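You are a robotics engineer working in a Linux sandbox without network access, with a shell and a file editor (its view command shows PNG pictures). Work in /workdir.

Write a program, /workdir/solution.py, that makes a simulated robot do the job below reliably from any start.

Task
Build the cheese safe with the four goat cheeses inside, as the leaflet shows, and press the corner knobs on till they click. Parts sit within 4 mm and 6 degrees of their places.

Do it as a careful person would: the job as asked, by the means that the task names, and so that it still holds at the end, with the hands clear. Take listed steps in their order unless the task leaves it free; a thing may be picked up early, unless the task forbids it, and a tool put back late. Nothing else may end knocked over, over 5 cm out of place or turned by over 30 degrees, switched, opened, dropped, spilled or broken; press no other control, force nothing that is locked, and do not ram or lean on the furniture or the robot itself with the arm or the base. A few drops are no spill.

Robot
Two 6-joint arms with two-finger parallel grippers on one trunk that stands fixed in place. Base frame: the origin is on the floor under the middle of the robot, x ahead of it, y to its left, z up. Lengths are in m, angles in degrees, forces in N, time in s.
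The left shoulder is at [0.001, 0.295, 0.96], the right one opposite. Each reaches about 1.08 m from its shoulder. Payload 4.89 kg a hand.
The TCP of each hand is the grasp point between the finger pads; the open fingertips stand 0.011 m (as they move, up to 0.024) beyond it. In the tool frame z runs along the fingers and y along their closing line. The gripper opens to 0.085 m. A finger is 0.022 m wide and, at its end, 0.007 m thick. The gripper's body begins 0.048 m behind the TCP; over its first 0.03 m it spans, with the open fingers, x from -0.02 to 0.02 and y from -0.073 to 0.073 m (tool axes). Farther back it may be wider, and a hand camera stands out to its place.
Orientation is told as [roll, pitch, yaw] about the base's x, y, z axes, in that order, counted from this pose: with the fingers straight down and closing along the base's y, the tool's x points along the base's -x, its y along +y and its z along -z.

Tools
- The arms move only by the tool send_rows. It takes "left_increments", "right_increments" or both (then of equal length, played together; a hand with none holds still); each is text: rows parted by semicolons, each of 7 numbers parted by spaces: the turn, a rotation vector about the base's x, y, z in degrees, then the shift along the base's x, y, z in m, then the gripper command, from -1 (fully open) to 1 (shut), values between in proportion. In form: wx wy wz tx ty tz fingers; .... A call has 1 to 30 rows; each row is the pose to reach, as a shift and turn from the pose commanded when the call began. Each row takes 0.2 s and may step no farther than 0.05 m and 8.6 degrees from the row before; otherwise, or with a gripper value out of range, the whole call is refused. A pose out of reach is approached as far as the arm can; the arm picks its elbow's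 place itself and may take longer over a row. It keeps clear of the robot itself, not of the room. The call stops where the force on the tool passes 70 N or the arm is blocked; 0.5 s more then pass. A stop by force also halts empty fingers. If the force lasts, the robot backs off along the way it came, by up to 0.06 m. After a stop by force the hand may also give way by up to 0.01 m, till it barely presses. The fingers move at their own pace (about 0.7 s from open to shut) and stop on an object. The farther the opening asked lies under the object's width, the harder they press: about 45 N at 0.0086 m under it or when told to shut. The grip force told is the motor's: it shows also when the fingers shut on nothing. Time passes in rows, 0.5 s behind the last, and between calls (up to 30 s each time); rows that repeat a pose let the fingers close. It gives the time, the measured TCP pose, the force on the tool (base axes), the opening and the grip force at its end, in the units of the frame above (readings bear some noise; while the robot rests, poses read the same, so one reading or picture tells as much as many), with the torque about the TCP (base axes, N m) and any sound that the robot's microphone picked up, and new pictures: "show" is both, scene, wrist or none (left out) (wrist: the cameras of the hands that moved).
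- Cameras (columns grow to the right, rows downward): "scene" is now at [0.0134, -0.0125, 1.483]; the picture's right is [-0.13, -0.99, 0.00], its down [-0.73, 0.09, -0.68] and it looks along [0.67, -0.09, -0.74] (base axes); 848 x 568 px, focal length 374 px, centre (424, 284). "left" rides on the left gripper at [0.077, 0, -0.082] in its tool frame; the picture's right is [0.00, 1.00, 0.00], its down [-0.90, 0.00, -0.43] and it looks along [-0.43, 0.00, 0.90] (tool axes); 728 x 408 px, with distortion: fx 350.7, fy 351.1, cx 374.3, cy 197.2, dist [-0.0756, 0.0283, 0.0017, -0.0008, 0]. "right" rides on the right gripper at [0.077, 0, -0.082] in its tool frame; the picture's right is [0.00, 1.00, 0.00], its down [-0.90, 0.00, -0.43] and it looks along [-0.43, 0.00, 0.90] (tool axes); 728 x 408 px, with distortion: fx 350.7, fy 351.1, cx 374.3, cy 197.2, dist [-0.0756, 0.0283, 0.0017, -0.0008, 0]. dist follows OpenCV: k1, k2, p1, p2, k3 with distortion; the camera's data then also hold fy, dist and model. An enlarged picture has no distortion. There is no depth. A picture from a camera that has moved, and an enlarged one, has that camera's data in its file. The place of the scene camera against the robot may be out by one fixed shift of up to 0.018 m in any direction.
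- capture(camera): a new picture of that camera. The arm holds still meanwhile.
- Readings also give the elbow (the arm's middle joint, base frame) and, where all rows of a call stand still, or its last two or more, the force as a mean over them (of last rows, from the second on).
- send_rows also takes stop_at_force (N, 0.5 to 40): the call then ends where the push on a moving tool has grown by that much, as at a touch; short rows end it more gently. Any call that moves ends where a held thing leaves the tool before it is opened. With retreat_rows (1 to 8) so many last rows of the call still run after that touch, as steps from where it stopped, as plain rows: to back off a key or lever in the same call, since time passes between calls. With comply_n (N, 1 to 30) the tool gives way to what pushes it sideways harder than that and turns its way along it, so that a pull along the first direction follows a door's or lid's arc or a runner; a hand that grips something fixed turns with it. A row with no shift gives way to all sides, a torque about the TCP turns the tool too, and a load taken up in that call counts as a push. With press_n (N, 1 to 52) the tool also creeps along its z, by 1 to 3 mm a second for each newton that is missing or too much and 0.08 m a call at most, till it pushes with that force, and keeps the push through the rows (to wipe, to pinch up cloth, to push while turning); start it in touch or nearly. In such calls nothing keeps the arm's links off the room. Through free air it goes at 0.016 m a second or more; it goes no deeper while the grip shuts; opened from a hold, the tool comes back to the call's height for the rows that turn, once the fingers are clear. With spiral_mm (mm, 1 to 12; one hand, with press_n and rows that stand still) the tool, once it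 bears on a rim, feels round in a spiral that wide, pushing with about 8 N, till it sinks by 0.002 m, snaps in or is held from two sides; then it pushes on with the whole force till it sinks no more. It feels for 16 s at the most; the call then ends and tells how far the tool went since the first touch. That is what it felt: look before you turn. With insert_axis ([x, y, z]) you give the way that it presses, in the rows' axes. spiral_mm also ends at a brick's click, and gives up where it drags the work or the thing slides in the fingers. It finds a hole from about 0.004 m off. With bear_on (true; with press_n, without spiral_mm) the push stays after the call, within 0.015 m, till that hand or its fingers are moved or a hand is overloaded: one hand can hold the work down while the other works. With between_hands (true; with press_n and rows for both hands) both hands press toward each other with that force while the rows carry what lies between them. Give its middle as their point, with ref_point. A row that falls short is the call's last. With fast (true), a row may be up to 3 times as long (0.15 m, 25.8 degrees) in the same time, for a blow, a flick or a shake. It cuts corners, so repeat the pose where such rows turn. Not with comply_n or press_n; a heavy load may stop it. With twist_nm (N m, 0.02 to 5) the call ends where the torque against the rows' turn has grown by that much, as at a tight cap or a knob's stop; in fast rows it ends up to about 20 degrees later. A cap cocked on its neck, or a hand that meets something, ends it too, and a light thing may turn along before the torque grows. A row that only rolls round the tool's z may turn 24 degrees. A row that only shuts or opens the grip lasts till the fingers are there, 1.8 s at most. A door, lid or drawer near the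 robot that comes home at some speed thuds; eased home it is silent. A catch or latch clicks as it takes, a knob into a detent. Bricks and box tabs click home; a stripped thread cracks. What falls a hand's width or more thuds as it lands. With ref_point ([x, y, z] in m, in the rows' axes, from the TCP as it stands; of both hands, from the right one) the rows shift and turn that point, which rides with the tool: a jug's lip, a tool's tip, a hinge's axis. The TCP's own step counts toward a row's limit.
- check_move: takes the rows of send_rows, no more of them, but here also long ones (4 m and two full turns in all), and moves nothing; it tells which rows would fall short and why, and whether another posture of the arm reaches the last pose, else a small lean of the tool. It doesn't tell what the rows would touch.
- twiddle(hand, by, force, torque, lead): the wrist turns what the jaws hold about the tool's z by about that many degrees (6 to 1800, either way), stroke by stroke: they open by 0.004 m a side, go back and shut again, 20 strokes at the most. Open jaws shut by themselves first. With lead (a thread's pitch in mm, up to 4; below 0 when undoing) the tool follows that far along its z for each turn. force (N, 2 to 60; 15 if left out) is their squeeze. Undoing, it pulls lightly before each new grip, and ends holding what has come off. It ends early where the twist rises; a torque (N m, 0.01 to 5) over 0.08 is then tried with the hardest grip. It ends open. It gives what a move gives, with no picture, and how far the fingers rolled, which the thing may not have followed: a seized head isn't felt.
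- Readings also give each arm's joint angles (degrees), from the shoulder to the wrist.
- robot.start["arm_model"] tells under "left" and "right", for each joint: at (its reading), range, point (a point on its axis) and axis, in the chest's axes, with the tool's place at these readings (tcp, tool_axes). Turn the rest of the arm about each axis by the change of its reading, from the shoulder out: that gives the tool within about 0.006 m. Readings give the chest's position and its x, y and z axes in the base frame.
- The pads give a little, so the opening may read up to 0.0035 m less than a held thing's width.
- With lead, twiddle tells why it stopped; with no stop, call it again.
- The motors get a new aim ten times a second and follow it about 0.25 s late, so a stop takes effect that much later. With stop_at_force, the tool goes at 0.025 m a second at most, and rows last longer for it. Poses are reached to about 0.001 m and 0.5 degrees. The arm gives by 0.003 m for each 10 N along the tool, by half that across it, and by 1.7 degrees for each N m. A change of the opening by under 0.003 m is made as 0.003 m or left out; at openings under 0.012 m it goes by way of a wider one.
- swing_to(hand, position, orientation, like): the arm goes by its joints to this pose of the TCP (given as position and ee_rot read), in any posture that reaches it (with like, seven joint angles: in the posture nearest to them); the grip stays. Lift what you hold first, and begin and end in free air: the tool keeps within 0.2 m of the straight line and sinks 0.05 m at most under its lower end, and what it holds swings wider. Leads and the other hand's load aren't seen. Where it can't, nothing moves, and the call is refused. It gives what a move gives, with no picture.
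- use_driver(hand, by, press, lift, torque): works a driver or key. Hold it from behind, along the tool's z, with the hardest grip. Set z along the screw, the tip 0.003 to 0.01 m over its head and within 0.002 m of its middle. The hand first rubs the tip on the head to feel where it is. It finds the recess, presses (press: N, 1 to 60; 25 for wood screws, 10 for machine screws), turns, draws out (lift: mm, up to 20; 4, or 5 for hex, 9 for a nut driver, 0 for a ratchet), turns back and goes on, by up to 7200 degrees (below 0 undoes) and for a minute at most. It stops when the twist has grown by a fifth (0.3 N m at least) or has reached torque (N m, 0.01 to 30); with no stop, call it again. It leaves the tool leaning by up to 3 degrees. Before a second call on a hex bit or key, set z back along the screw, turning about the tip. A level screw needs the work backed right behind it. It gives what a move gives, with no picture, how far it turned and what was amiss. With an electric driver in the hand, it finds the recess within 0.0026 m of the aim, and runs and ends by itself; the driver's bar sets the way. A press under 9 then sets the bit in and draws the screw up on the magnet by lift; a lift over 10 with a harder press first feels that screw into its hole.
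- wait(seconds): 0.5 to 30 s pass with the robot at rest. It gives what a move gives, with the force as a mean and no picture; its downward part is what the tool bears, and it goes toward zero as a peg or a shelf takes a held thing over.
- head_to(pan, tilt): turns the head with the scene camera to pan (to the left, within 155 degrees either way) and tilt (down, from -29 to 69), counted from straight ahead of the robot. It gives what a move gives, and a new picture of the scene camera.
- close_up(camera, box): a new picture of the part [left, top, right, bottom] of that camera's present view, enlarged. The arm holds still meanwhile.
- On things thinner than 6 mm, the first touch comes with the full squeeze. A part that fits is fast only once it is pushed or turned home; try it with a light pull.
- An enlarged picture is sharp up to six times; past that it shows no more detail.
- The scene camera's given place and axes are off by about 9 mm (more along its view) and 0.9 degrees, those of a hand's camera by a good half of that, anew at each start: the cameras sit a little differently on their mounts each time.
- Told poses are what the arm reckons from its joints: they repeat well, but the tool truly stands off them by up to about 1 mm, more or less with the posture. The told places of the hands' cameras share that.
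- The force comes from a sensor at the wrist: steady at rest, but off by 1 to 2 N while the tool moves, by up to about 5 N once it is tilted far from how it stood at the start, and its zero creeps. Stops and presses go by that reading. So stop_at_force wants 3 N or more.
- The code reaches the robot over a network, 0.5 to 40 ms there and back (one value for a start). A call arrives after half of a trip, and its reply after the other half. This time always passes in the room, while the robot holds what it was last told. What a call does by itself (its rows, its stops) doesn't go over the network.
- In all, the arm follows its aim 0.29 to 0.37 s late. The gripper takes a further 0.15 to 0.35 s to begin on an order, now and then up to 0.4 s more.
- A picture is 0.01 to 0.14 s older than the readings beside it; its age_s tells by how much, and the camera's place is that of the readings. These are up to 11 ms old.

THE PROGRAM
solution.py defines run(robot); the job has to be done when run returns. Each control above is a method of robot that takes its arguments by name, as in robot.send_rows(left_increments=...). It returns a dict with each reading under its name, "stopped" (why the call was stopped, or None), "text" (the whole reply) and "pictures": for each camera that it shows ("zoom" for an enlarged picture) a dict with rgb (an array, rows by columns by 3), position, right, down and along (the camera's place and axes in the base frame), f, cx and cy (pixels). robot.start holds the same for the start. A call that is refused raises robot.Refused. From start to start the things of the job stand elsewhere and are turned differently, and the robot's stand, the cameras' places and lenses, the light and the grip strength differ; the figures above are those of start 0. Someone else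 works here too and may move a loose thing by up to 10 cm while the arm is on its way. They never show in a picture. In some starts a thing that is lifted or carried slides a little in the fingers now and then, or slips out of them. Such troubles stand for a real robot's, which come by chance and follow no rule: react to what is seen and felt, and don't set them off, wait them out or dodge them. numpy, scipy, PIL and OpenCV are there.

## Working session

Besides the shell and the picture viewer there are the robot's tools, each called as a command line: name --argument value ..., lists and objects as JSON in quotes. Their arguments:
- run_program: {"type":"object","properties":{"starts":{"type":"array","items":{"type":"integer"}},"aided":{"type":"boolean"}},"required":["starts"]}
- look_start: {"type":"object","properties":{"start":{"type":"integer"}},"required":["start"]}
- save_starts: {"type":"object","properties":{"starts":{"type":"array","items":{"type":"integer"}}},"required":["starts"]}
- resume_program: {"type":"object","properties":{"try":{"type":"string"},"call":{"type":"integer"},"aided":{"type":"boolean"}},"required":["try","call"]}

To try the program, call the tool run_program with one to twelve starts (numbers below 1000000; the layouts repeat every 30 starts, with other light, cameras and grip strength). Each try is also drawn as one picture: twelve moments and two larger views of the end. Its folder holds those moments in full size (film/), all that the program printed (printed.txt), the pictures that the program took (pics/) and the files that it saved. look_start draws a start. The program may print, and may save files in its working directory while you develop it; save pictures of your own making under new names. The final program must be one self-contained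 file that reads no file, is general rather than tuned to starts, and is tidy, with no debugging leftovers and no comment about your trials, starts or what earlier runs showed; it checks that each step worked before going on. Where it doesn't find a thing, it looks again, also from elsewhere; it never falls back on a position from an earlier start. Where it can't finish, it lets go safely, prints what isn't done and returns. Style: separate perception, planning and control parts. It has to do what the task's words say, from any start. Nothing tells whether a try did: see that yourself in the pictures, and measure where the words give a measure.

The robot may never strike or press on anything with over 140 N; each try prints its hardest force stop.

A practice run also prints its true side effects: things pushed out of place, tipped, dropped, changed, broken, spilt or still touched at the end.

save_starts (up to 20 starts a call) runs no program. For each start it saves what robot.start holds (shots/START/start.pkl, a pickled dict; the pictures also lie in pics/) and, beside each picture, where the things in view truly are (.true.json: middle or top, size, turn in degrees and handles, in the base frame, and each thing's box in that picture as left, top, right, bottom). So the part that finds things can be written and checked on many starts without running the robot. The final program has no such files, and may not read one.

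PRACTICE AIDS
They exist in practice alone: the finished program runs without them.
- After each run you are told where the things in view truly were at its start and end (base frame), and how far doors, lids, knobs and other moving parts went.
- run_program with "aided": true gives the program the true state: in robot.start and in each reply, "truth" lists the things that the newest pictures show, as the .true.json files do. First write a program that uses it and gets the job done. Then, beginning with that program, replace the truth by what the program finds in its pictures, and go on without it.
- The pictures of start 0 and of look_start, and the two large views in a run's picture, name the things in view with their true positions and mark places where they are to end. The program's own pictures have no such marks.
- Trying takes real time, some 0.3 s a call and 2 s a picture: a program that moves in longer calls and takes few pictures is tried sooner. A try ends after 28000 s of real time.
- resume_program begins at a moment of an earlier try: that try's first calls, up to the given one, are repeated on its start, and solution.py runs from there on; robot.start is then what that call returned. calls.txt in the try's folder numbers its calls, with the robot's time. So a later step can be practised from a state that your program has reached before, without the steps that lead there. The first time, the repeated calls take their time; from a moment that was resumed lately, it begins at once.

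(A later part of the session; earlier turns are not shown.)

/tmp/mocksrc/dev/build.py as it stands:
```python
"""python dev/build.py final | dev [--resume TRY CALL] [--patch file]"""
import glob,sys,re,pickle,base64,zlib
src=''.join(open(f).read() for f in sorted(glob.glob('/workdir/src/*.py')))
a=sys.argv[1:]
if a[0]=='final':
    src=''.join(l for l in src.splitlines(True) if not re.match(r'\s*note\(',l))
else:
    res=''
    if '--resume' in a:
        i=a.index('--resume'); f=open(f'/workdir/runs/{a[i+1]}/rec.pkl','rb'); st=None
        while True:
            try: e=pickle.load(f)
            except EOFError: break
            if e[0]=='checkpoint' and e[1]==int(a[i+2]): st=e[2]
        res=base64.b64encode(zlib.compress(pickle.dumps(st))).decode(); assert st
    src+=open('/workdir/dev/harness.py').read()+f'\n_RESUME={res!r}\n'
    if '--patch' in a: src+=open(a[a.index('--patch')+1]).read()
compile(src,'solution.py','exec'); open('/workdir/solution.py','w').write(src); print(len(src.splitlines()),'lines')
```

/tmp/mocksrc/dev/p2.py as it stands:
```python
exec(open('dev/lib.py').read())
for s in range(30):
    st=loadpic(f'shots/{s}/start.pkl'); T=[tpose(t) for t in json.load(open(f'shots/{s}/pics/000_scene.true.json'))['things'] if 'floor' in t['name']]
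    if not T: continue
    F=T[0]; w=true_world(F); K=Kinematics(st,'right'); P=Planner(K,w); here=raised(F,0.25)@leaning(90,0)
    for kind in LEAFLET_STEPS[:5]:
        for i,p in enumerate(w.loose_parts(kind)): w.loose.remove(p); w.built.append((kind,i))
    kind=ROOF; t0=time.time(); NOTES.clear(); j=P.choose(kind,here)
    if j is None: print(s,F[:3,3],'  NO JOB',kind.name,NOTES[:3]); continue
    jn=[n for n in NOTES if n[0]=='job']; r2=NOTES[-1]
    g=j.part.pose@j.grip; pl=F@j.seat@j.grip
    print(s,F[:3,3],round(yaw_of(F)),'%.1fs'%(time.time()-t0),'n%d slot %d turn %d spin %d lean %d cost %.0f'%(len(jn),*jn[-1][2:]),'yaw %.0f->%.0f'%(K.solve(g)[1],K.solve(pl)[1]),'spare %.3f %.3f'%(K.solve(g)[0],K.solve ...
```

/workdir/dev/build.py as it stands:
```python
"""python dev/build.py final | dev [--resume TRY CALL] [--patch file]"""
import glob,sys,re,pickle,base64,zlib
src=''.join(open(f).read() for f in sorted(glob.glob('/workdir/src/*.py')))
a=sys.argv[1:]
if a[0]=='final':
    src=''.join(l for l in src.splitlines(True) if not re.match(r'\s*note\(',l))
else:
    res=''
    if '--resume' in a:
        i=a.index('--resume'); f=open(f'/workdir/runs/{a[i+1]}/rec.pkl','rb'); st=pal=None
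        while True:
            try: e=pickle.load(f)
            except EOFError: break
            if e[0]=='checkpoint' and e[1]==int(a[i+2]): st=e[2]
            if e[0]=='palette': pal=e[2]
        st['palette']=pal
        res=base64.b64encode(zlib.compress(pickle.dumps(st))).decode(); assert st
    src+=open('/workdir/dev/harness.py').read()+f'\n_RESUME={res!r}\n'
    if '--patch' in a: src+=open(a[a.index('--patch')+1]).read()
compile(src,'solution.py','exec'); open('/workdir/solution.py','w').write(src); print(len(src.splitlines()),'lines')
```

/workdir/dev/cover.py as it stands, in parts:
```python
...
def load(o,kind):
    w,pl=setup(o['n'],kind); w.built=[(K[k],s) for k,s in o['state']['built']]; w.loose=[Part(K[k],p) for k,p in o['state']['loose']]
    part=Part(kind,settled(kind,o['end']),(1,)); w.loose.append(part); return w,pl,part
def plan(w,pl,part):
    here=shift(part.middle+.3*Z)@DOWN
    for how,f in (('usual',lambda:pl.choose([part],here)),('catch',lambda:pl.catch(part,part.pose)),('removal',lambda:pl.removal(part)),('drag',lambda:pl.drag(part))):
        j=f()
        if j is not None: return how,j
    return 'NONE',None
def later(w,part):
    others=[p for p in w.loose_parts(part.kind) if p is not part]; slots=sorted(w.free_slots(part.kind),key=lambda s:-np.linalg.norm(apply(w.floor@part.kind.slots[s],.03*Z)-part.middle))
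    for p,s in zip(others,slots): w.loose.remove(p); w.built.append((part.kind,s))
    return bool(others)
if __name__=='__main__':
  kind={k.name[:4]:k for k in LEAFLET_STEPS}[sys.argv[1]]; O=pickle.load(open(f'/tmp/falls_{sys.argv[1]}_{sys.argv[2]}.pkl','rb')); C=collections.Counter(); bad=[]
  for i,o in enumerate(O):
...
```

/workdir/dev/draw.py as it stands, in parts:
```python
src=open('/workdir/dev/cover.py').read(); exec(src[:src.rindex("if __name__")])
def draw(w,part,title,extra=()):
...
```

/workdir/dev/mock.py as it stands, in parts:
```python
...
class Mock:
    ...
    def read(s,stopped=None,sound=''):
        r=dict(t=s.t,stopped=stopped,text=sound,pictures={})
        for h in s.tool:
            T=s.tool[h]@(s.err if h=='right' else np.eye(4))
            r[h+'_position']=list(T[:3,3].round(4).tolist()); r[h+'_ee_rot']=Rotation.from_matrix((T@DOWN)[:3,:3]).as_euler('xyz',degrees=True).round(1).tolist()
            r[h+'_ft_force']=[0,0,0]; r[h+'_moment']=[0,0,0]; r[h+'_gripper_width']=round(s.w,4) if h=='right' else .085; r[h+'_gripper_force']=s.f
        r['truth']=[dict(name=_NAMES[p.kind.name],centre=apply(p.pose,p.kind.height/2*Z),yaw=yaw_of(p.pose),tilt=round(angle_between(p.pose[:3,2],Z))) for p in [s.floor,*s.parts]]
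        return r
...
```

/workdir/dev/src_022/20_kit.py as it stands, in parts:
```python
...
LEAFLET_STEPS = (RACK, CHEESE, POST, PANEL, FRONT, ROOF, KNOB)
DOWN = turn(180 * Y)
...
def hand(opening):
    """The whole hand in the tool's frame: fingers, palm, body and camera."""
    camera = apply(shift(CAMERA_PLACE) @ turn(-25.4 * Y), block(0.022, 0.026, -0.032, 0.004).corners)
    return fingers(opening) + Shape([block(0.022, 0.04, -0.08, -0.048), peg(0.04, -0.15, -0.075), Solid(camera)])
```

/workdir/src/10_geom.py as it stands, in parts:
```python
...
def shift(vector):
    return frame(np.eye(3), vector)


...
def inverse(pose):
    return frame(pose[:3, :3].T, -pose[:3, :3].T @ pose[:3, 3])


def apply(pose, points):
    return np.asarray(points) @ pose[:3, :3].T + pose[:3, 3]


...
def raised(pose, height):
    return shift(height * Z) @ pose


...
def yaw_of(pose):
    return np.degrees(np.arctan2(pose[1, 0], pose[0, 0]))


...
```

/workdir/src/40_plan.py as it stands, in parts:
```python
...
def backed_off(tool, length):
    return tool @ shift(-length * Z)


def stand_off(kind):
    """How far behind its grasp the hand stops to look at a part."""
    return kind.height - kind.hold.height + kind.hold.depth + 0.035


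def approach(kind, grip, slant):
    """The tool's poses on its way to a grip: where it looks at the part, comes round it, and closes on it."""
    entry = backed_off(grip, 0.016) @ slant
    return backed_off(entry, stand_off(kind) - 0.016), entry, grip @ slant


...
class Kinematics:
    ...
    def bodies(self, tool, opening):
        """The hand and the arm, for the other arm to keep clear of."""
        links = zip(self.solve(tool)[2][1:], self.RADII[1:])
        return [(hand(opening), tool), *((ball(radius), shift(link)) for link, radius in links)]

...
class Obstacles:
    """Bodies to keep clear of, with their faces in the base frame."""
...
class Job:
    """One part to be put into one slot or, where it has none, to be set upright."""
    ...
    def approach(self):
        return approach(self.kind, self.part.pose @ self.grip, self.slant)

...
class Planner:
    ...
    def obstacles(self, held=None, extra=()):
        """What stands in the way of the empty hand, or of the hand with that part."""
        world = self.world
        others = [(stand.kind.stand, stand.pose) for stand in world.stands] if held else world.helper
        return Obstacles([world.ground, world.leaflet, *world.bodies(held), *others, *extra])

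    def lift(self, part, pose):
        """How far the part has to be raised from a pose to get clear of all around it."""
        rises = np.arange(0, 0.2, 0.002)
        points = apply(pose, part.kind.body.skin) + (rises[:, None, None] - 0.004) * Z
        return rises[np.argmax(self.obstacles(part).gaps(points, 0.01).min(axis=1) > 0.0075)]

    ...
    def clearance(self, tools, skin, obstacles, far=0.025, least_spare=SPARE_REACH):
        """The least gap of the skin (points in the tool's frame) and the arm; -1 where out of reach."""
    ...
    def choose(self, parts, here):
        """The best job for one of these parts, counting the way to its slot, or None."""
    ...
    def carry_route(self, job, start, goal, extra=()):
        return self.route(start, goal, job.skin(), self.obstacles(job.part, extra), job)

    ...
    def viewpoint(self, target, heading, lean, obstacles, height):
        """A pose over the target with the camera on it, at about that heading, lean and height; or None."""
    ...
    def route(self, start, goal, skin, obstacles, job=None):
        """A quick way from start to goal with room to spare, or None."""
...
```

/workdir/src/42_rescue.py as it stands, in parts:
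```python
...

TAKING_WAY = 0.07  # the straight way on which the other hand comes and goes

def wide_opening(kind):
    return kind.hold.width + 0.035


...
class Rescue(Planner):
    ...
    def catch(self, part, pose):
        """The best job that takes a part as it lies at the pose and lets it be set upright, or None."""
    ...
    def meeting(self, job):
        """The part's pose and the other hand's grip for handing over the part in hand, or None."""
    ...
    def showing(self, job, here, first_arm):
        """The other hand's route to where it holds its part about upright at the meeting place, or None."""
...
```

```bash
cd /workdir && cat src/35_find.py src/36_stray.py; cat dev/drops.py dev/tough.py
```

```text
@dataclass
class Area:
    """A level rectangle to search in: its frame, its ranges along that frame's x and y, and a grid."""

    pose: np.ndarray
    xs: tuple
    ys: tuple
    pitch: float = 0.003

    def widened(self, along, across, **changes):
        return replace(self, xs=np.add(self.xs, (-along, along)), ys=np.add(self.ys, (-across, across)), **changes)

    def grid(self, height=0.0, rim=0):
        """The grid's points in the base frame, with rim more of them on each side."""
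        xs, ys = (low + self.pitch * np.arange(-rim, round((high - low) / self.pitch) + 1 + rim)
                  for low, high in (self.xs, self.ys))
        x, y = np.meshgrid(xs, ys)
        return apply(self.pose, np.dstack([x, y, np.full_like(x, height)]))


def rim_points(solid, count=20):
    """Points round the solid as seen from above, and the outward direction at each."""
    flat = np.unique(solid.corners[:, :2].round(6), axis=0)
    ring = flat[ConvexHull(flat).vertices]
    sides = np.roll(ring, -1, axis=0) - ring
    ends = np.cumsum(np.linalg.norm(sides, axis=1))
    marks = (np.arange(count) + 0.5) * ends[-1] / count
    index = np.searchsorted(ends, marks)
    along = unit(sides[index])
    return ring[index] + sides[index] - (ends[index] - marks)[:, None] * along, along[:, ::-1] * (1, -1)


def contrasts(kind, views, area, yaws):
    """For each turn and each place of the area's grid, how far it stands out the way this kind of part does."""
    rim = int((1.5 * kind.half_width + 0.03) / area.pitch)
    rows, columns = area.grid().shape[:2]
    scores = np.zeros((len(yaws), rows, columns), np.float32)
    for solid, height, tone in kind.contrasts:
        points, outward = rim_points(solid)
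        pairs = np.stack([points - 0.8 * area.pitch * outward, points + 2 * area.pitch * outward], axis=1)
        total, weight = np.zeros_like(scores), np.full_like(scores, 0.25 * len(points))
        grid = area.grid(height, rim)
        for view in views:
            seen = view.sample(view.uncovered, grid)
            layer = view.sample(view.tones, grid) @ np.float32(np.divide(tone, np.dot(tone, tone)))
            for index, yaw in enumerate(yaws):
                for pair in np.round(pairs @ turn(yaw * Z)[:2, :2].T / area.pitch).astype(int) + rim:
                    inside, outside = (np.s_[y:y + rows, x:x + columns] for x, y in pair)
                    valid = seen[inside] * seen[outside]
                    total[index] += valid * np.clip(layer[inside] - layer[outside], -0.5, 1)
                    weight[index] += valid
        scores += total / weight / len(kind.contrasts)
    return scores


def spot(kind, views, area, count):
    """The places in the area that look most like this kind of part, as (contrast, rough pose)."""
    period = min(kind.lookalike or kind.symmetry, 180)
    yaws = np.arange(0, period, 6 if kind.half_width > 0.03 else 30) if period else (0,)
    scores, cells = contrasts(kind, views, area, yaws), area.grid()
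    best, best_yaw = scores.max(axis=0), np.take(yaws, scores.argmax(axis=0))
    peaks = np.argwhere((best == ndimage.maximum_filter(best, 7)) & (best > 0.2))
    return [(best[peak], frame(area.pose[:3, :3], cells[peak]) @ turn(best_yaw[peak] * Z))
            for peak in sorted(map(tuple, peaks), key=lambda peak: -best[peak])[:count]]


def measure(kind, guess, views, others, doubt):
    """The fit of a part that stands level, about that far from the guess."""
    swing = min(8, np.degrees(doubt / kind.half_width)) if kind.symmetry else 0
    reaches = [reach for reach in (0.012, 0.006, 0.003, 0.0015, 0.001) if reach <= 2 * doubt]
    return fit_shape(kind.shape, guess, views, (doubt, doubt, 0.0005, 0, 0, swing), others, reaches=reaches)


def label_evidence(pose, views, others):
    """Above 0 if the views show the front panel's label where this pose has it, below 0 if they show none."""
    label, rail = (apply(pose, [(side * x, -0.004, z) for side in (-1, 1) for x in xs for z in (0.1095, 0.1125)])
                   for xs in (np.linspace(0.002, 0.028, 7), np.linspace(0.037, 0.053, 5)))
    total = 0.0
    for view in views:
        frontal = unit(label.mean(axis=0) - view.pose[:3, 3]) @ pose[:3, 1]
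        tones = [view.tones_at(points, others) for points in (label, rail)]
        if frontal > 0.25 and min(map(len, tones)) > 6:
            paler = np.median(tones[0][:, 2]) - np.median(tones[1][:, 2])
            total += frontal * (np.clip(paler / -REDDER[2], 0, 1) - 0.5)
    return total


def measure_surely(kind, guess, views, others):
    """Measures a part, and tries the shifts and turns after which it looks much the same."""
    fit = measure(kind, guess, views, others, 0.002)
    echoes = [fit.pose @ shift(echo) for echo in kind.echoes if not echo[2]]
    fit = best_of([fit, *(measure(kind, echo, views, others, 0.002) for echo in echoes)])
    turns = np.arange(kind.lookalike, kind.symmetry, kind.lookalike) if kind.lookalike else ()
    fits = [fit, *(measure(kind, fit.pose @ turn(angle * Z), views, others, 0.001) for angle in turns)]
    note("facings", kind.name, [round(fit.evidence) for fit in fits], kind is FRONT and [round(label_evidence(fit.pose, views, others), 2) for fit in fits])
    return max(fits, key=lambda fit: label_evidence(fit.pose, views, others)) if kind is FRONT else best_of(fits)


def taken(point, bodies):
    return any(shape.gap(apply(inverse(pose), point)) < 0.009 for shape, pose in bodies)


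def overlaps(kind, pose, bodies, depth=0.0025):
    points = apply(pose, kind.body.skin)
    return any(shape.gap(apply(inverse(other), points)).min() < -depth for shape, other in bodies
               if np.linalg.norm(kind.body.middle(pose) - shape.middle(other)) < kind.body.radius + shape.radius)


def find(kind, count, views, area, others, witnesses):
    """The fits of up to count parts of a kind in the area, each borne out by that many views."""
    if count < 1:
        return []
    others, found = list(others), []
    turns = np.arange(-2, 3) * (3 if kind.half_width > 0.03 else 15) if kind.symmetry else (0,)
    guesses = (guess for _, guess in spot(kind, views, area, 300) if not taken(kind.body.middle(guess), others))
    guesses, tried = itertools.islice(guesses, 8 + 4 * count), []

    def likely(fit):
        return (fit.length > 3000 * kind.shape.radius and fit.quality > 0.4 and not overlaps(kind, fit.pose, others)
                and contrasts(kind, views, Area(fit.pose, (0, 0), (0, 0)), (0,)).item() > 0.1)

    while len(found) < count:
        tried = [measure(kind, fit.pose, views, others, 0.002) for fit in tried if likely(fit)]
        for guess in guesses:
            snapped = snap(kind.shape, [guess @ turn(angle * Z) for angle in turns], views, others)
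            tried.append(measure(kind, snapped, views, others, 0.002))
            if tried[-1].quality > 0.7 and likely(tried[-1]):
                break
        best = max(filter(likely, tried), key=lambda fit: fit.quality, default=None)
        tried = [fit for fit in tried if fit is not best]
        best = best and measure_surely(kind, best.pose, views, others)
        if best is None or not best.convincing:
            break
        note("found", kind.name, len(tried), best.quality, best.length, best.witnesses(2000 * kind.shape.radius))
        if best.witnesses(2000 * kind.shape.radius) >= witnesses:
            found.append(best)
            others.append((kind.body, best.pose))
    return found


def find_floor(view):
    """The pose of the safe's floor in a picture of the whole table, or None."""
    fits = []
    for height in np.arange(0.55, 0.96, 0.05):
        area = Area(shift(height * Z), (0.3, 1.2), (-0.8, 0.8), 0.007)
        for contrast, guess in spot(FLOOR, [view], area, 2):
            fit = fit_shape(FLOOR.shape, guess, [view], (0.03, 0.03, 0.03, 0, 0, 5), reaches=(0.012, 0.006, 0.003))
            if contrast > 0.45 and fit.quality > 0.7:
                fits.append((contrast + fit.quality, fit.pose))
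    return max(fits, key=lambda pair: pair[0])[1] if fits else None


def grey_span(views, pose, reach, sides):
    """Where along the pose's y the grey board ends on each side, and the lesser step in tone there."""
    grid = Area(pose, sides, (-reach, reach), 0.004).grid()
    masks = [view.sample(view.uncovered, grid) for view in views]
    layers = [view.sample(view.tones[..., 1], grid) for view in views]
    seen = sum(masks) > 0.5
    yellow = sum(layer * mask for layer, mask in zip(layers, masks)) / (sum(masks) + 1e-6)
    profile = np.array([np.percentile(row[shown], 15) if shown.sum() > 10 else np.nan
                        for row, shown in zip(yellow, seen)])
    rise = ndimage.uniform_filter1d(np.nan_to_num(profile[4:] - profile[:-4]), 3)
    across = apply(inverse(pose), grid[2:-2, 0])[:, 1]
    low, high = np.argmax(-rise * (across < -0.06)), np.argmax(rise * (across > 0.06))
    return (across[low], across[high]), min(-rise[low], rise[high])


def find_board(views, middle):
    """The grey board, whose edges run along the axes of a pose on it.

    Its x runs along its length, and its front, at -y, is the long side toward the robot.
    """
    poses = [middle @ turn(angle * Z) for angle in (0, 90, 180, 270)]
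    spans = [(*grey_span(views, pose, 0.32, (-0.3, 0.3)), pose) for pose in poses if pose[:2, 1] @ pose[:2, 3] > 0]
    (front, back), _, pose = max(spans, key=lambda span: span[1])
    ends = grey_span(views, pose @ turn(-90 * Z), 0.65, (-back, -front))[0]
    note("board", [round(float(span[1]), 2) for span in spans], front, back, ends)
    return Area(pose, ends, (front, back))

class Palette:
    """The tones in which each sort of thing shows, learnt from views of known scenery.

    Scenery is a list of (sort, shape, pose); what lies outside it is of the sort None.
    """

    LOW, PITCH, BINS = (2.4, -0.7, -1.3), (0.1, 0.04, 0.04), (34, 55, 50)

    def __init__(self, views, scenery):
        counts = collections.defaultdict(lambda: np.zeros(self.BINS, np.float32))
        for view in views:
            cells = self.cells(view)
            for sort, mask in self.masks(view, scenery)[0].items():
                inside = cv2.erode(mask, np.ones((3, 3))) * view.uncovered > 0
                np.add.at(counts[sort].reshape(-1), cells[inside], 1)
        self.chances = {sort: ndimage.gaussian_filter(count, (2, 1, 1)).ravel() / max(count.sum(), 1)
                        for sort, count in counts.items()}

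    def cells(self, view):
        indices = np.moveaxis((view.tones - self.LOW) / self.PITCH, -1, 0).astype(int)
        return np.ravel_multi_index(indices, self.BINS, mode="clip")

    @staticmethod
    def masks(view, scenery):
        """Where the view shows each sort of thing, and how far ahead."""
        things, depths = view.render([body for _, *body in scenery])
        sorts = [sort for sort, *_ in scenery] + [None]
        return {sort: np.array([other == sort for other in sorts], np.uint8)[things] for sort in set(sorts)}, depths

    def evidence(self, kind, view, scenery):
        """For each pixel, from -1 to 1, how much better a part of this kind explains it than the scenery does."""
        cells, (masks, depths) = self.cells(view), self.masks(view, scenery)
        expected = np.max([self.chances[sort][cells] * cv2.dilate(mask, np.ones((5, 5)))
                           for sort, mask in masks.items() if sort in self.chances], axis=0)
        odds = (self.chances[kind][cells] + 1e-5) / (expected + 1e-5)
        return np.tanh(np.log(odds) / 2) * view.uncovered, depths * view.uncovered.clip(1e-6)


class Volume:
    """For each cell of the room over an area, how much the views speak for a stray part of a kind there."""

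    def __init__(self, kind, views, scenery, palette, area, heights):
        self.kind, self.pitch = kind, area.pitch
        self.origin = area.pose @ shift((area.xs[0], area.ys[0], heights[0]))
        layers = np.arange(*heights, area.pitch)
        total = np.zeros((len(layers), *area.grid().shape[:2]), np.float32)
        count = np.ones_like(total)
        for view in views:
            maps = np.float32(np.dstack(palette.evidence(kind, view, scenery)).clip(max=9))
            for index, height in enumerate(layers):
                grid = area.grid(height)
                evidence, depth = np.moveaxis(view.sample(maps, grid), -1, 0)
                shown = (grid - view.pose[:3, 3]) @ view.pose[:3, 2] < depth * (depth > 0.01)
                total[index] += shown * np.where(evidence < 0, 1.5 * evidence, evidence)
                count[index] += shown
        self.cells = (total / count).T

    def scores(self, cells, rotations, middles):
        """The mean of the cells that the part fills in each pose, given in the volume's own frame."""
        points = rotations.as_matrix() @ (self.kind.shape.core - self.kind.shape.centre).T + middles[..., None]
        indices = np.moveaxis(points / self.pitch + 0.5, 1, 0).astype(int)
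        inside = ((indices >= 0) & (indices < np.reshape(cells.shape, (3, 1, 1)))).all(axis=0)
        return np.where(inside, cells.ravel()[np.ravel_multi_index(indices, cells.shape, mode="clip")], -1).mean(axis=1)

    def guesses(self, count):
        """Up to count rough poses in which the part fills the best cells, each at another place, the best first."""
        shape, generator = self.kind.shape, np.random.default_rng(0)
        sharp = ndimage.gaussian_filter(self.cells, 0.6)
        blurred = ndimage.gaussian_filter(ndimage.maximum_filter(sharp, 3), 1)
        seeds = np.argwhere(sharp > max(0.12, 0.4 * sharp.max())) * self.pitch
        if not len(seeds):
            return []
        rotations = Rotation.random(60000, generator)
        middles = (generator.choice(seeds, len(rotations))
                   - rotations.apply(generator.choice(shape.core, len(rotations)) - shape.centre))
        best = np.argsort(-self.scores(blurred, rotations, middles))[:400]
        rotations, middles = rotations[best], middles[best]
        for cells, stride in ((blurred, 0.008), (blurred, 0.004), (sharp, 0.003), (sharp, 0.0015)):
            scores = self.scores(cells, rotations, middles)
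            for _ in range(50):
                nudges = generator.normal(0, stride, (2, *middles.shape)) * (generator.random((2, *middles.shape)) < 0.5)
                turned, moved = rotations * Rotation.from_rotvec(nudges[0] / shape.radius), middles + nudges[1]
                new = self.scores(cells, turned, moved)
                better = new > scores
                rotations[better], middles[better], scores[better] = turned[better], moved[better], new[better]
        chosen = []
        for index in np.argsort(-scores):
            if scores[index] > 0.08 and all(np.linalg.norm(middles[index] - middles[other]) > 0.02 for other in chosen):
                chosen.append(index)
        note("guesses", self.kind.name, scores[chosen[:count]])
        return [self.origin @ frame(rotations[index].as_matrix(), middles[index]) @ shift(-shape.centre)
                for index in chosen[:count]]


def settled(kind, pose, earlier):
    """Of the poses in which a part lies alike, that nearest to an earlier one.

    A round part gets its y level, and is quite upright if it is nearly so. A cheese may lie on either face.
    """
    if kind.symmetry:
        alike = [pose @ turn(angle * Z) for angle in range(0, 360, kind.symmetry)]
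        return min(alike, key=lambda option: turn_between(option, earlier))
    if kind is CHEESE and tilt_of(pose) > 90:
        pose = pose @ about(kind.shape.centre, 180 * X)
    tilt = tilt_of(pose) * (tilt_of(pose) * kind.shape.radius > 0.17)
    heading = np.degrees(np.arctan2(pose[1, 2], pose[0, 2])) * (tilt > 0)
    return shift(kind.shape.middle(pose)) @ turn(heading * Z) @ turn(tilt * Y) @ shift(-kind.shape.centre)


def measure_freely(kind, guess, views, others, doubt):
    """The fit of a part that may lie any way up, about that far from the guess."""
    swing = np.degrees(doubt / kind.shape.radius)
    reaches = [reach for reach in (0.008, 0.005, 0.003, 0.0015, 0.001) if reach <= 2 * doubt]
    return fit_shape(kind.shape, guess, views, (doubt, doubt, doubt, swing, swing, swing if kind.symmetry else 0),
                     others, axes=guess @ shift(kind.shape.centre), reaches=reaches)


def landed(kind, pose, supports):
    """The pose raised or lowered a little, so that the part rests on one of the bodies."""
    poses = [raised(pose, height) for height in np.arange(-0.024, 0.04, 0.002)]
    return next((pose for pose in poses if not overlaps(kind, pose, supports, 0.001)), pose)


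def measure_stray(kind, guess, views, others, ground, origin):
    """Fits a fallen part in each way that it may be turned.

    Of equal fits, that wins which is more upright, or has its foot nearer the origin that it fell from.
    """

    def merit(fit):
        habit = -0.2 * distance(fit.pose, origin) if kind.stand else 0.03 * fit.pose[2, 2]
        sunk = overlaps(kind, fit.pose, [ground, *others], 0.004)
        return fit.quality + habit - 0.2 * sunk + 0.1 * (kind is FRONT and label_evidence(fit.pose, views, others))

    upright = shift(kind.shape.middle(guess)) @ turn(yaw_of(guess) * Z) @ shift(-kind.shape.centre)
    starts = [guess, landed(kind, upright, [ground, *others])]
    best = max((measure_freely(kind, start, views, others, 0.004) for start in starts), key=merit)
    for _ in range(3):
        starts = [*(about(kind.shape.centre, flip) for flip in kind.flips), *map(shift, kind.echoes)]
        rival = max((measure_freely(kind, best.pose @ start, views, others, 0.003) for start in starts),
                    key=merit, default=best)
        if merit(rival) <= merit(best):
            break
        best = rival
    return best

# ---- practice only: open the fingers in the middle of some carries ----
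_carry=Builder.carry
def _dropping(self,job,goal):
    key=(job.kind.name[:4],sum(k is job.kind for k,_ in self.world.built))
    if _S.plan is None: _S.plan=_PLAN(np.random.default_rng(int(abs(self.world.floor[0,3]*1e6))%1000+_SEED)); _log('drop plan',_S.plan,show=True)
    if key not in _S.plan or job.slot is None: return _carry(self,job,goal)
    d=_S.plan.pop(key); arm=self.arm
    lifted=raised(arm.aim,self.planner.lift(job.part,arm.aim@inverse(job.grip))); route=self.planner.carry_route(job,lifted,goal)
    rows=[arm.aim,*steps(arm.aim,lifted,0.008),lifted,*route.rows]
    cum=np.cumsum([distance(a,b) for a,b in zip(rows,rows[1:])]); d=0.08+(d-.1)/.15*(min(.25,cum[-1])-.08); k=min(int(np.searchsorted(cum,d)),len(cum)-2); rows=rows[1:k+3]
    while len(rows)>30: arm.play(*rows[:10]); rows=rows[10:]; k-=10
    g=lambda i:1-2*(arm.opening if i<k-1 else job.kind.hold.width+.012)/FULL_OPENING
    arm.readings=self.robot.send_rows(right_increments=';'.join(' '.join('%.5f'%v for v in np.r_[(*difference(arm.aim,r),g(i))]) for i,r in enumerate(rows)))
    arm.aim=arm.pose; arm.play(arm.aim)
    _log('DROPPED',key,'at %.2f'%d,apply(inverse(self.world.floor),(arm.pose@inverse(job.grip))[:3,3]),show=True)
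    self.check_grip(job,arm.look()); _carry(self,job,goal)
Builder.carry=_dropping; _S.plan=None; _SEED=0
def _PLAN(r): return {(k,int(r.integers(n))):round(r.uniform(.1,.25),2) for k,n in(('rack',1),('chee',4),('post',4),('gauz',3),('fron',1),('roof',1),('knob',4))}
class _Done(BaseException): pass
_UNTIL=99
_pick=Builder.pick
def _pick2(self,kind):
    if len(self.world.built)>=_UNTIL: raise _Done
    return _pick(self,kind)
Builder.pick=_pick2

# ---- practice only: go on after a failed rescue ----
_fill=Builder.fill; _look=Builder.look_for; _S.vain=set(); Builder.PATIENCE=6
def _look2(self,kind):
    if kind in _S.vain: return
    _look(self,kind)
    if self.world.missing(kind): _S.vain.add(kind); _log('NOT FOUND',kind.name,[(t['centre'],t['tilt']) for t in _S.truth if t['name']==_NAMES[kind.name]],show=True)
def _fill2(self,kind):
    if kind is CHEESE and self.world.free_slots(RACK): return
    try: _fill(self,kind)
    except Mishap as m:
        _log('FAILED',kind.name,m,show=True); self.give_up()
        if kind is POST: raise
    except Exception: _log(_tb.format_exc(),show=True); self.give_up()
Builder.fill=_fill2; Builder.look_for=_look2
def _PLAN(r):
    p={}
    for k,n,m in _COUNTS:
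        for i in r.permutation(n)[:int(m)+(r.random()<m%1)]: p[k,int(i)]=round(r.uniform(.1,.25),2)
    return p
_COUNTS=(("rack",1,.25),("chee",4,.5),("post",4,1),("gauz",3,2),("fron",1,1),("roof",1,.5),("knob",4,2))
```

```bash
cd /workdir && sed -i "s/settled(kind,o\['end'\])/settled(kind,o['end'],o['end'])/" dev/cover.py && grep -n "settled" dev/*.py; ls /tmp/falls_*; cat dev/p2.py | head -40; export OMP_NUM_THREADS=1 OPENBLAS_NUM_THREADS=1; time python dev/mock.py 3 2>&1 | tail -8
```

```text
dev/cover.py:6:    part=Part(kind,settled(kind,o['end'],o['end']),(1,)); w.loose.append(part); return w,pl,part
/tmp/falls_chee_1.pkl
/tmp/falls_fron_1.pkl
/tmp/falls_gauz_1.pkl
/tmp/falls_knob_1.pkl
/tmp/falls_post_0.pkl
/tmp/falls_post_1.pkl
/tmp/falls_post_2.pkl
/tmp/falls_rack_1.pkl
/tmp/falls_roof_1.pkl
"""Offline test of the rescue planning on made-up fallen parts."""
exec(open('/workdir/dev/data.py').read())
def setup(n,upto):
    st=pickle.load(open(f'/workdir/shots/{n}/start.pkl','rb'))
    t=[t for t in json.load(open(f'/workdir/shots/{n}/pics/000_scene.true.json'))['things'] if 'floor' in t['name']][0]
    F=tpose(t); w=true_world(F); w.set_board(Area(F,(-.44,.44),(-.144,.184)))
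    for k in LEAFLET_STEPS[:LEAFLET_STEPS.index(upto)]:
        w.loose=[p for p in w.loose if p.kind is not k]; w.built+=[(k,s) for s in range(len(k.slots))]
    return w,Rescue(Kinematics(st,'right'),Kinematics(st,'left'),w)
def lying(kind,rng):
    if kind is POST: R=turn(90*Y)@turn(90*rng.integers(4)*Z)
    elif kind in(PANEL,FRONT): R=turn(rng.choice((-90,90) if kind is PANEL else (-90,85))*X)
    elif kind in(KNOB,CHEESE): R=turn(90*Y)
    else: R=np.eye(4)
    R=turn(rng.uniform(0,360)*Z)@R; R[:3,3]=-R[:3,:3]@kind.shape.centre*(1,1,0); R[2,3]=-apply(R,kind.body.corners)[:,2].min(); return R
if __name__=='__main__':
  rng=np.random.default_rng(int(sys.argv[2])); kind={k.name[:4]:k for k in LEAFLET_STEPS}[sys.argv[1]]
  for it in range(int(sys.argv[3])):
    n=rng.integers(30); w,pl=setup(n,kind); ps=w.loose_parts(kind); p=ps[rng.integers(len(ps))]; w.lose(p)
    for _ in range(1000):
        c=p.pose[:3,3]+rng.uniform(.2,1)*(w.floor[:3,3]-p.pose[:3,3])+rng.normal(0,.07,3)*(1,1,0); pose=shift(c)@lying(kind,rng); uv=apply(inverse(w.floor),c)
        if Obstacles(w.bodies()).gaps(apply(pose,kind.body.skin),.01).min()>0.0005 and -.13<uv[1]<.15 and abs(uv[0])<.42: break
    part=Part(kind,pose,(1,)); w.loose.append(part); NOTES.clear(); t=time.time(); here=shift(c+.3*Z)@DOWN
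    job=pl.choose([part],here); how='usual'
    if job is None: job=pl.catch(part,pose); how='catch'
    if job is None: job=pl.removal(part); how='removal'
    if job is None:
        d=pl.drag(part); how='drag' if d else 'NONE'
        if d: how+=' %s'%apply(inverse(w.floor),kind.shape.middle(d[1]))[:2]; part.pose=d[1]; job=pl.catch(part,d[1])
    s=''
    if job is not None and how!='usual':
        T=job.approach()[2]; lifted=raised(T,pl.lift(part,T@inverse(job.grip))); s='lean %.0f skew %.0f grip tilt %.0f lift %.3f'%(lean_of(T),job.skew,lean_of(job.grip),lifted[2,3]-T[2,3])
        if kind.stand:
            mp,take=pl.meeting(job); r=pl.carry_route(job,lifted,mp@job.grip); s+=' route %s meet %s'%(r and len(r.rows),np.round(NOTES[-1][1:5],3))
            right=pl.kinematics.bodies(mp@job.grip,kind.hold.width); part.pose=mp
            r=pl.helper.route(shift((.35,.55,1.2))@DOWN,backed_off(mp@take,.07),hand(wide_opening(kind)).skin,pl.obstacles(extra=right)); s+=' left %s'%(r and len(r.rows))
            lj=Job(part,take); sh=pl.showing(lj,mp@take); r=len(sh) and pl.helper.carry_route(lj,mp@take,sh[0]); s+=' show %d %s'%(len(sh),r and len(r.rows))
            if len(sh):
                part.pose=sh[0]@inverse(take); w.helper=pl.helper.kinematics.bodies(sh[0],kind.hold.width); s+=' retake %s'%(pl.choose([part],here) is not None)
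                s+=' view %s'%[pl.viewpoint(part.middle,yaw_of(w.floor)+h,15,pl.obstacles(),.2) is not None for h in(10,110)]
MOCK: hand touches roof call 181
MOCK: hand touches knob call 181
MOCK: hand touches post call 193
MOCK: hand touches roof call 193
MOCK: hand touches knob call 193
The cheese safe is built.
end: calls 197 t 260.60000000000014 cpu 107
MOCK RESULT all in place clicks 4
real	1m48.145s
user	1m45.063s
sys	0m1.893s
```

```bash
cd /workdir && export OMP_NUM_THREADS=1 OPENBLAS_NUM_THREADS=1; cat > dev/chain.py <<'EOF'
"""Offline: the whole chain of a hand-over for simulated falls."""
src=open('/workdir/dev/cover.py').read(); exec(src[:src.index("if __name__=='__main__':\n  kind")])
kind={k.name[:4]:k for k in LEAFLET_STEPS}[sys.argv[1]]; O=pickle.load(open(f'/tmp/falls_{sys.argv[1]}_{sys.argv[2]}.pkl','rb')); C=collections.Counter(); PARKED=shift((.35,.55,1.2))@DOWN
lo,hi=(int(a) for a in sys.argv[3:5])
for i,o in list(enumerate(O))[lo:hi]:
    w,pl,part=load(o,kind); uv=apply(inverse(w.floor),part.middle); t=time.time(); NOTES.clear()
    if uv[2]<-.05: C['OFF']+=1; continue
    how,job=plan(w,pl,part)
    if job is None and later(w,part): how,job=plan(w,pl,part)
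    if how=='drag': part.pose=job[1]; job=pl.catch(part,job[1])
    if job is None or job.slot is not None: C[how]+=1; print(i,how,flush=True); continue
    T=job.approach()[2]; lifted=raised(T,pl.lift(part,T@inverse(job.grip))); s=[]; bad=None
    mp,take=pl.meeting(job); m=[n for n in NOTES if n[0]=='meeting'][-1]
    r=pl.carry_route(job,lifted,mp@job.grip); bad=bad or (r is None and 'carry')
    right=pl.kinematics.bodies(mp@job.grip,kind.hold.width)+[(kind.body,mp)]
    r2=pl.helper.route(PARKED,backed_off(mp@take,TAKING_WAY),hand(wide_opening(kind)).skin,pl.obstacles(extra=right)); bad=bad or (r2 is None and 'left')
    part.pose=mp; w.helper=pl.helper.kinematics.bodies(mp@take,kind.hold.width)
    away=backed_off(mp@job.grip,stand_off(kind)); g=pl.clearance(np.array([mp@job.grip,away]),hand(job.opening).skin,Obstacles(w.helper))
    vp=pl.viewpoint(apply(w.board.pose,.03*X),yaw_of(w.board.pose)+30,10,pl.obstacles(),.3); r3=vp is not None and pl.route(away,vp,hand(.085).skin,pl.obstacles()); bad=bad or (not r3 and 'leave')
    offer=Job(part,take); sh=vp is not None and pl.showing(offer,mp@take,pl.kinematics.bodies(vp,.085)); bad=bad or (not sh and 'show')
    if sh:
        H=sh.rows[-1]; part.pose=H@inverse(take); w.helper=pl.helper.kinematics.bodies(H,kind.hold.width)
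        vs=[pl.viewpoint(part.middle,yaw_of(w.floor)+h,15,pl.obstacles(),.1+1.2*kind.shape.radius) for h in(10,110)]; bad=bad or (any(v is None for v in vs) and 'view')
        j=pl.choose([part],vp); h2='usual'
        if j is None: j=pl.catch(part,part.pose); h2='catch'
        bad=bad or (j is None and 'retake')
        if j is not None:
            T=j.approach()[2]; r4=pl.route(vs[1] if vs[1] is not None else vp,j.approach()[0],hand(.085).skin,pl.obstacles()); bad=bad or (r4 is None and 'come')
            w.helper=[]; r5=pl.helper.route(backed_off(H,TAKING_WAY),PARKED,hand(wide_opening(kind)).skin,pl.obstacles(extra=pl.kinematics.bodies(T,kind.hold.width)+[(kind.body,part.pose)])); bad=bad or (r5 is None and 'park')
            s=[h2,r4 and len(r4.rows),r5 and len(r5.rows)]
    C[bad or 'ok']+=1
    print(i,how,bad or 'ok','cost %.0f room %.3f leans %.0f %.0f'%m[1:5],'gaps',g.round(3),'rows',r and len(r.rows),r2 and len(r2.rows),r3 and len(r3.rows),sh and len(sh.rows),*s,'t %.0f'%(time.time()-t),flush=True)
print(dict(C))
EOF
timeout 570 python dev/chain.py post 1 0 45 2>&1 | tail -50
```

```text
0 catch ok cost 35 room 0.015 leans 0 90 gaps [0.012 0.025] rows 11 18 11 8 usual 10 17 t 9
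1 catch ok cost 39 room 0.020 leans 80 77 gaps [0.02  0.025] rows 13 14 11 5 usual 14 14 t 3
4 catch ok cost 22 room 0.020 leans 20 71 gaps [0.025 0.025] rows 23 13 5 15 usual 14 18 t 4
5 catch ok cost 64 room 0.013 leans 80 72 gaps [0.01  0.025] rows 13 15 12 24 usual 14 18 t 4
6 catch ok cost 50 room 0.011 leans 40 67 gaps [0.011 0.025] rows 20 13 7 11 usual 14 13 t 4
8 catch ok cost 22 room 0.020 leans 20 71 gaps [0.025 0.025] rows 23 13 5 15 usual 14 18 t 3
9 NONE
10 catch ok cost 44 room 0.020 leans 80 72 gaps [0.016 0.025] rows 19 14 12 23 usual 12 17 t 2
11 catch ok cost 91 room 0.020 leans 80 100 gaps [ 0.023 -1.   ] rows 17 19 17 13 usual 12 17 t 3
12 catch ok cost 52 room 0.010 leans 20 71 gaps [0.01  0.025] rows 18 13 6 15 usual 14 18 t 4
13 catch ok cost 81 room 0.011 leans 80 77 gaps [0.009 0.025] rows 29 14 25 5 usual 14 14 t 3
14 catch ok cost 25 room 0.019 leans 20 71 gaps [0.019 0.025] rows 26 13 6 15 usual 14 18 t 4
15 catch ok cost 59 room 0.010 leans 20 77 gaps [0.01  0.025] rows 19 15 11 12 usual 10 17 t 2
17 catch ok cost 61 room 0.010 leans 20 70 gaps [0.011 0.025] rows 16 15 6 26 usual 14 17 t 4
18 catch ok cost 43 room 0.014 leans 40 66 gaps [0.016 0.025] rows 22 13 7 10 usual 12 17 t 3
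19 catch ok cost 45 room 0.017 leans 80 86 gaps [0.017 0.025] rows 12 14 12 5 usual 14 14 t 2
20 catch ok cost 58 room 0.011 leans 80 70 gaps [0.009 0.025] rows 12 14 12 4 usual 14 14 t 2
21 catch ok cost 83 room 0.011 leans 80 97 gaps [0.009 0.025] rows 30 19 12 13 usual 14 18 t 3
22 catch ok cost 27 room 0.020 leans 20 72 gaps [0.025 0.025] rows 30 15 9 11 usual 9 15 t 4
23 catch ok cost 58 room 0.019 leans 80 97 gaps [0.018 0.025] rows 16 19 12 13 usual 14 18 t 3
24 catch ok cost 64 room 0.014 leans 80 86 gaps [0.018 0.025] rows 23 14 12 23 usual 12 17 t 7
25 catch ok cost 22 room 0.020 leans 40 66 gaps [0.025 0.025] rows 14 14 7 7 usual 12 19 t 2
27 catch ok cost 74 room 0.014 leans 80 97 gaps [0.017 0.025] rows 28 16 12 12 usual 12 19 t 3
28 catch ok cost 65 room 0.013 leans 80 70 gaps [ 0.01 -1.  ] rows 13 15 14 22 usual 12 19 t 4
29 catch ok cost 63 room 0.019 leans 80 97 gaps [0.018 0.025] rows 25 16 21 12 usual 12 19 t 3
30 catch ok cost 73 room 0.013 leans 60 96 gaps [0.01  0.025] rows 25 19 9 19 usual 12 19 t 4
31 catch ok cost 92 room 0.006 leans 80 80 gaps [0.005 0.025] rows 21 14 15 20 usual 12 19 t 3
32 catch ok cost 63 room 0.019 leans 80 97 gaps [0.018 0.025] rows 26 16 21 12 usual 12 19 t 3
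33 catch ok cost 88 room 0.011 leans 80 97 gaps [0.01  0.025] rows 47 16 21 12 usual 12 19 t 4
34 catch ok cost 47 room 0.014 leans 60 77 gaps [0.016 0.025] rows 10 15 9 4 usual 14 15 t 1
35 catch ok cost 58 room 0.019 leans 80 97 gaps [0.018 0.025] rows 14 16 12 12 usual 12 19 t 3
36 catch ok cost 56 room 0.009 leans 20 77 gaps [0.009 0.025] rows 14 16 11 7 usual 10 17 t 2
37 catch ok cost 92 room 0.006 leans 80 80 gaps [0.005 0.025] rows 14 14 15 20 usual 23 19 t 3
38 catch ok cost 71 room 0.013 leans 80 80 gaps [0.015 0.025] rows 27 14 15 20 usual 12 19 t 2
39 catch ok cost 67 room 0.007 leans 40 95 gaps [0.007 0.025] rows 11 16 7 3 usual 12 15 t 1
40 catch ok cost 16 room 0.020 leans 20 72 gaps [0.025 0.025] rows 22 14 8 5 usual 14 15 t 3
41 catch ok cost 27 room 0.020 leans 20 72 gaps [0.025 0.025] rows 14 16 9 11 usual 9 16 t 2
42 catch ok cost 65 room 0.013 leans 80 70 gaps [ 0.01 -1.  ] rows 15 15 14 22 usual 12 19 t 4
43 catch ok cost 59 room 0.010 leans 20 77 gaps [0.01  0.025] rows 21 16 11 12 usual 10 17 t 4
{'ok': 38, 'OFF': 6, 'NONE': 1}
```

```bash
cd /workdir && export OMP_NUM_THREADS=1 OPENBLAS_NUM_THREADS=1; sed -i 's/^TAKING_WAY = 0.07 /TAKING_WAY = 0.085 /' src/42_rescue.py; (timeout 280 python dev/chain.py gauz 1 0 25 2>&1 | tail -28; timeout 280 python dev/chain.py fron 1 0 25 2>&1 | tail -28) | cut -c1-130
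```

```text
0 usual
1 usual
2 catch ok cost 41 room 0.020 leans 60 90 gaps [0.025 0.025] rows 25 23 19 4 usual 16 11 t 2
3 usual
4 catch ok cost 7 room 0.020 leans 0 75 gaps [0.025 0.025] rows 13 15 10 2 usual 10 16 t 1
5 catch ok cost 8 room 0.020 leans 0 75 gaps [0.025 0.025] rows 10 15 10 3 usual 10 16 t 2
6 catch ok cost 8 room 0.020 leans 0 75 gaps [0.025 0.025] rows 21 16 10 3 usual 10 13 t 1
7 catch ok cost 30 room 0.020 leans 80 70 gaps [0.025 0.025] rows 28 12 12 2 usual 16 11 t 1
8 catch ok cost 8 room 0.020 leans 0 75 gaps [0.025 0.025] rows 18 15 7 3 usual 10 16 t 2
9 catch ok cost 8 room 0.020 leans 0 75 gaps [0.025 0.025] rows 13 15 9 3 usual 10 18 t 2
10 catch ok cost 7 room 0.020 leans 0 75 gaps [0.025 0.025] rows 19 15 8 2 usual 10 17 t 2
11 NONE
12 catch ok cost 32 room 0.020 leans 40 80 gaps [0.025 0.025] rows 19 16 18 3 usual 16 11 t 2
13 catch ok cost 30 room 0.020 leans 80 70 gaps [0.025 0.025] rows 29 12 12 2 usual 16 11 t 2
14 catch ok cost 32 room 0.020 leans 40 80 gaps [0.025 0.025] rows 20 16 18 3 usual 16 11 t 2
15 NONE
17 catch ok cost 29 room 0.020 leans 0 75 gaps [0.025 0.025] rows 21 13 15 21 usual 19 14 t 2
18 catch ok cost 19 room 0.020 leans 20 85 gaps [0.025 0.025] rows 22 15 6 4 usual 10 13 t 2
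19 usual
20 catch ok cost 19 room 0.020 leans 20 85 gaps [0.025 0.025] rows 20 15 6 4 usual 10 13 t 2
21 catch ok cost 7 room 0.020 leans 0 75 gaps [0.025 0.025] rows 10 15 9 2 usual 10 15 t 2
22 catch ok cost 19 room 0.020 leans 20 85 gaps [0.025 0.025] rows 21 15 6 4 usual 10 13 t 2
23 catch ok cost 19 room 0.020 leans 20 85 gaps [0.025 0.025] rows 21 15 6 4 usual 10 13 t 2
24 catch ok cost 5 room 0.020 leans 0 60 gaps [0.025 0.025] rows 18 15 9 1 usual 9 15 t 2
{'usual': 4, 'ok': 18, 'NONE': 2, 'OFF': 1}
0 catch ok cost 34 room 0.020 leans 40 70 gaps [0.025 0.025] rows 27 13 14 17 usual 12 20 t 10
1 catch ok cost 31 room 0.020 leans 20 73 gaps [0.025 0.025] rows 28 13 13 18 usual 12 20 t 8
2 catch ok cost 13 room 0.020 leans 0 45 gaps [0.025 0.025] rows 8 14 10 7 usual 10 17 t 1
3 catch ok cost 31 room 0.020 leans 20 73 gaps [0.025 0.025] rows 9 13 13 18 usual 12 20 t 8
4 catch ok cost 25 room 0.020 leans 0 75 gaps [0.025 0.025] rows 10 13 13 18 usual 7 12 t 2
5 catch ok cost 7 room 0.020 leans 0 75 gaps [0.025 0.025] rows 8 15 9 2 usual 10 16 t 1
6 catch ok cost 7 room 0.020 leans 0 75 gaps [0.025 0.025] rows 12 15 9 2 usual 10 16 t 1
7 catch ok cost 13 room 0.020 leans 0 45 gaps [0.025 0.025] rows 10 14 10 7 usual 10 17 t 1
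8 catch ok cost 31 room 0.020 leans 20 73 gaps [0.025 0.025] rows 29 14 13 19 usual 14 17 t 2
9 NONE
10 catch ok cost 42 room 0.020 leans 60 90 gaps [0.025 0.025] rows 12 16 19 4 usual 7 12 t 2
11 catch ok cost 6 room 0.020 leans 0 75 gaps [0.025 0.025] rows 9 15 9 2 usual 9 15 t 1
12 catch ok cost 6 room 0.020 leans 0 75 gaps [0.025 0.025] rows 9 15 7 4 usual 10 16 t 1
13 catch ok cost 5 room 0.020 leans 0 60 gaps [0.025 0.025] rows 7 15 10 1 usual 9 15 t 1
14 catch ok cost 6 room 0.020 leans 0 60 gaps [0.02  0.025] rows 9 15 7 4 usual 10 14 t 1
15 catch ok cost 25 room 0.020 leans 0 75 gaps [0.025 0.025] rows 9 14 13 19 usual 7 12 t 2
16 catch ok cost 6 room 0.020 leans 0 60 gaps [0.02  0.025] rows 27 14 6 4 usual 10 17 t 2
17 catch ok cost 7 room 0.020 leans 0 75 gaps [0.025 0.025] rows 12 16 9 2 usual 10 15 t 2
18 catch ok cost 31 room 0.020 leans 20 73 gaps [0.025 0.025] rows 11 14 13 19 usual 9 17 t 3
19 drag ok cost 34 room 0.020 leans 40 70 gaps [0.025 0.025] rows 23 13 13 18 usual 14 17 t 3
20 catch ok cost 42 room 0.020 leans 60 90 gaps [0.025 0.025] rows 10 18 19 4 usual 7 12 t 1
21 catch ok cost 7 room 0.020 leans 0 75 gaps [0.025 0.025] rows 8 15 10 2 usual 10 16 t 1
22 catch ok cost 34 room 0.020 leans 40 70 gaps [0.025 0.025] rows 27 13 13 18 usual 14 17 t 2
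23 catch ok cost 25 room 0.020 leans 0 75 gaps [0.025 0.025] rows 10 13 13 19 usual 7 12 t 1
24 catch ok cost 9 room 0.020 leans 0 60 gaps [0.025 0.025] rows 11 14 7 5 usual 10 16 t 1
{'ok': 24, 'NONE': 1}
```

```bash
cd /workdir && cat dev/drops.py dev/tough.py > /tmp/patch.py; echo '_COUNTS=(("rack",1,.25),("chee",4,.5),("post",4,2),("gauz",3,1),("fron",1,.5),("roof",1,.25),("knob",4,1))' >> /tmp/patch.py; python dev/build.py dev --patch /tmp/patch.py; python -c "import ast;ast.parse(open('solution.py').read())"; rm -rf dev/src_024; cp -r src dev/src_024
```

```text
2934 lines
```

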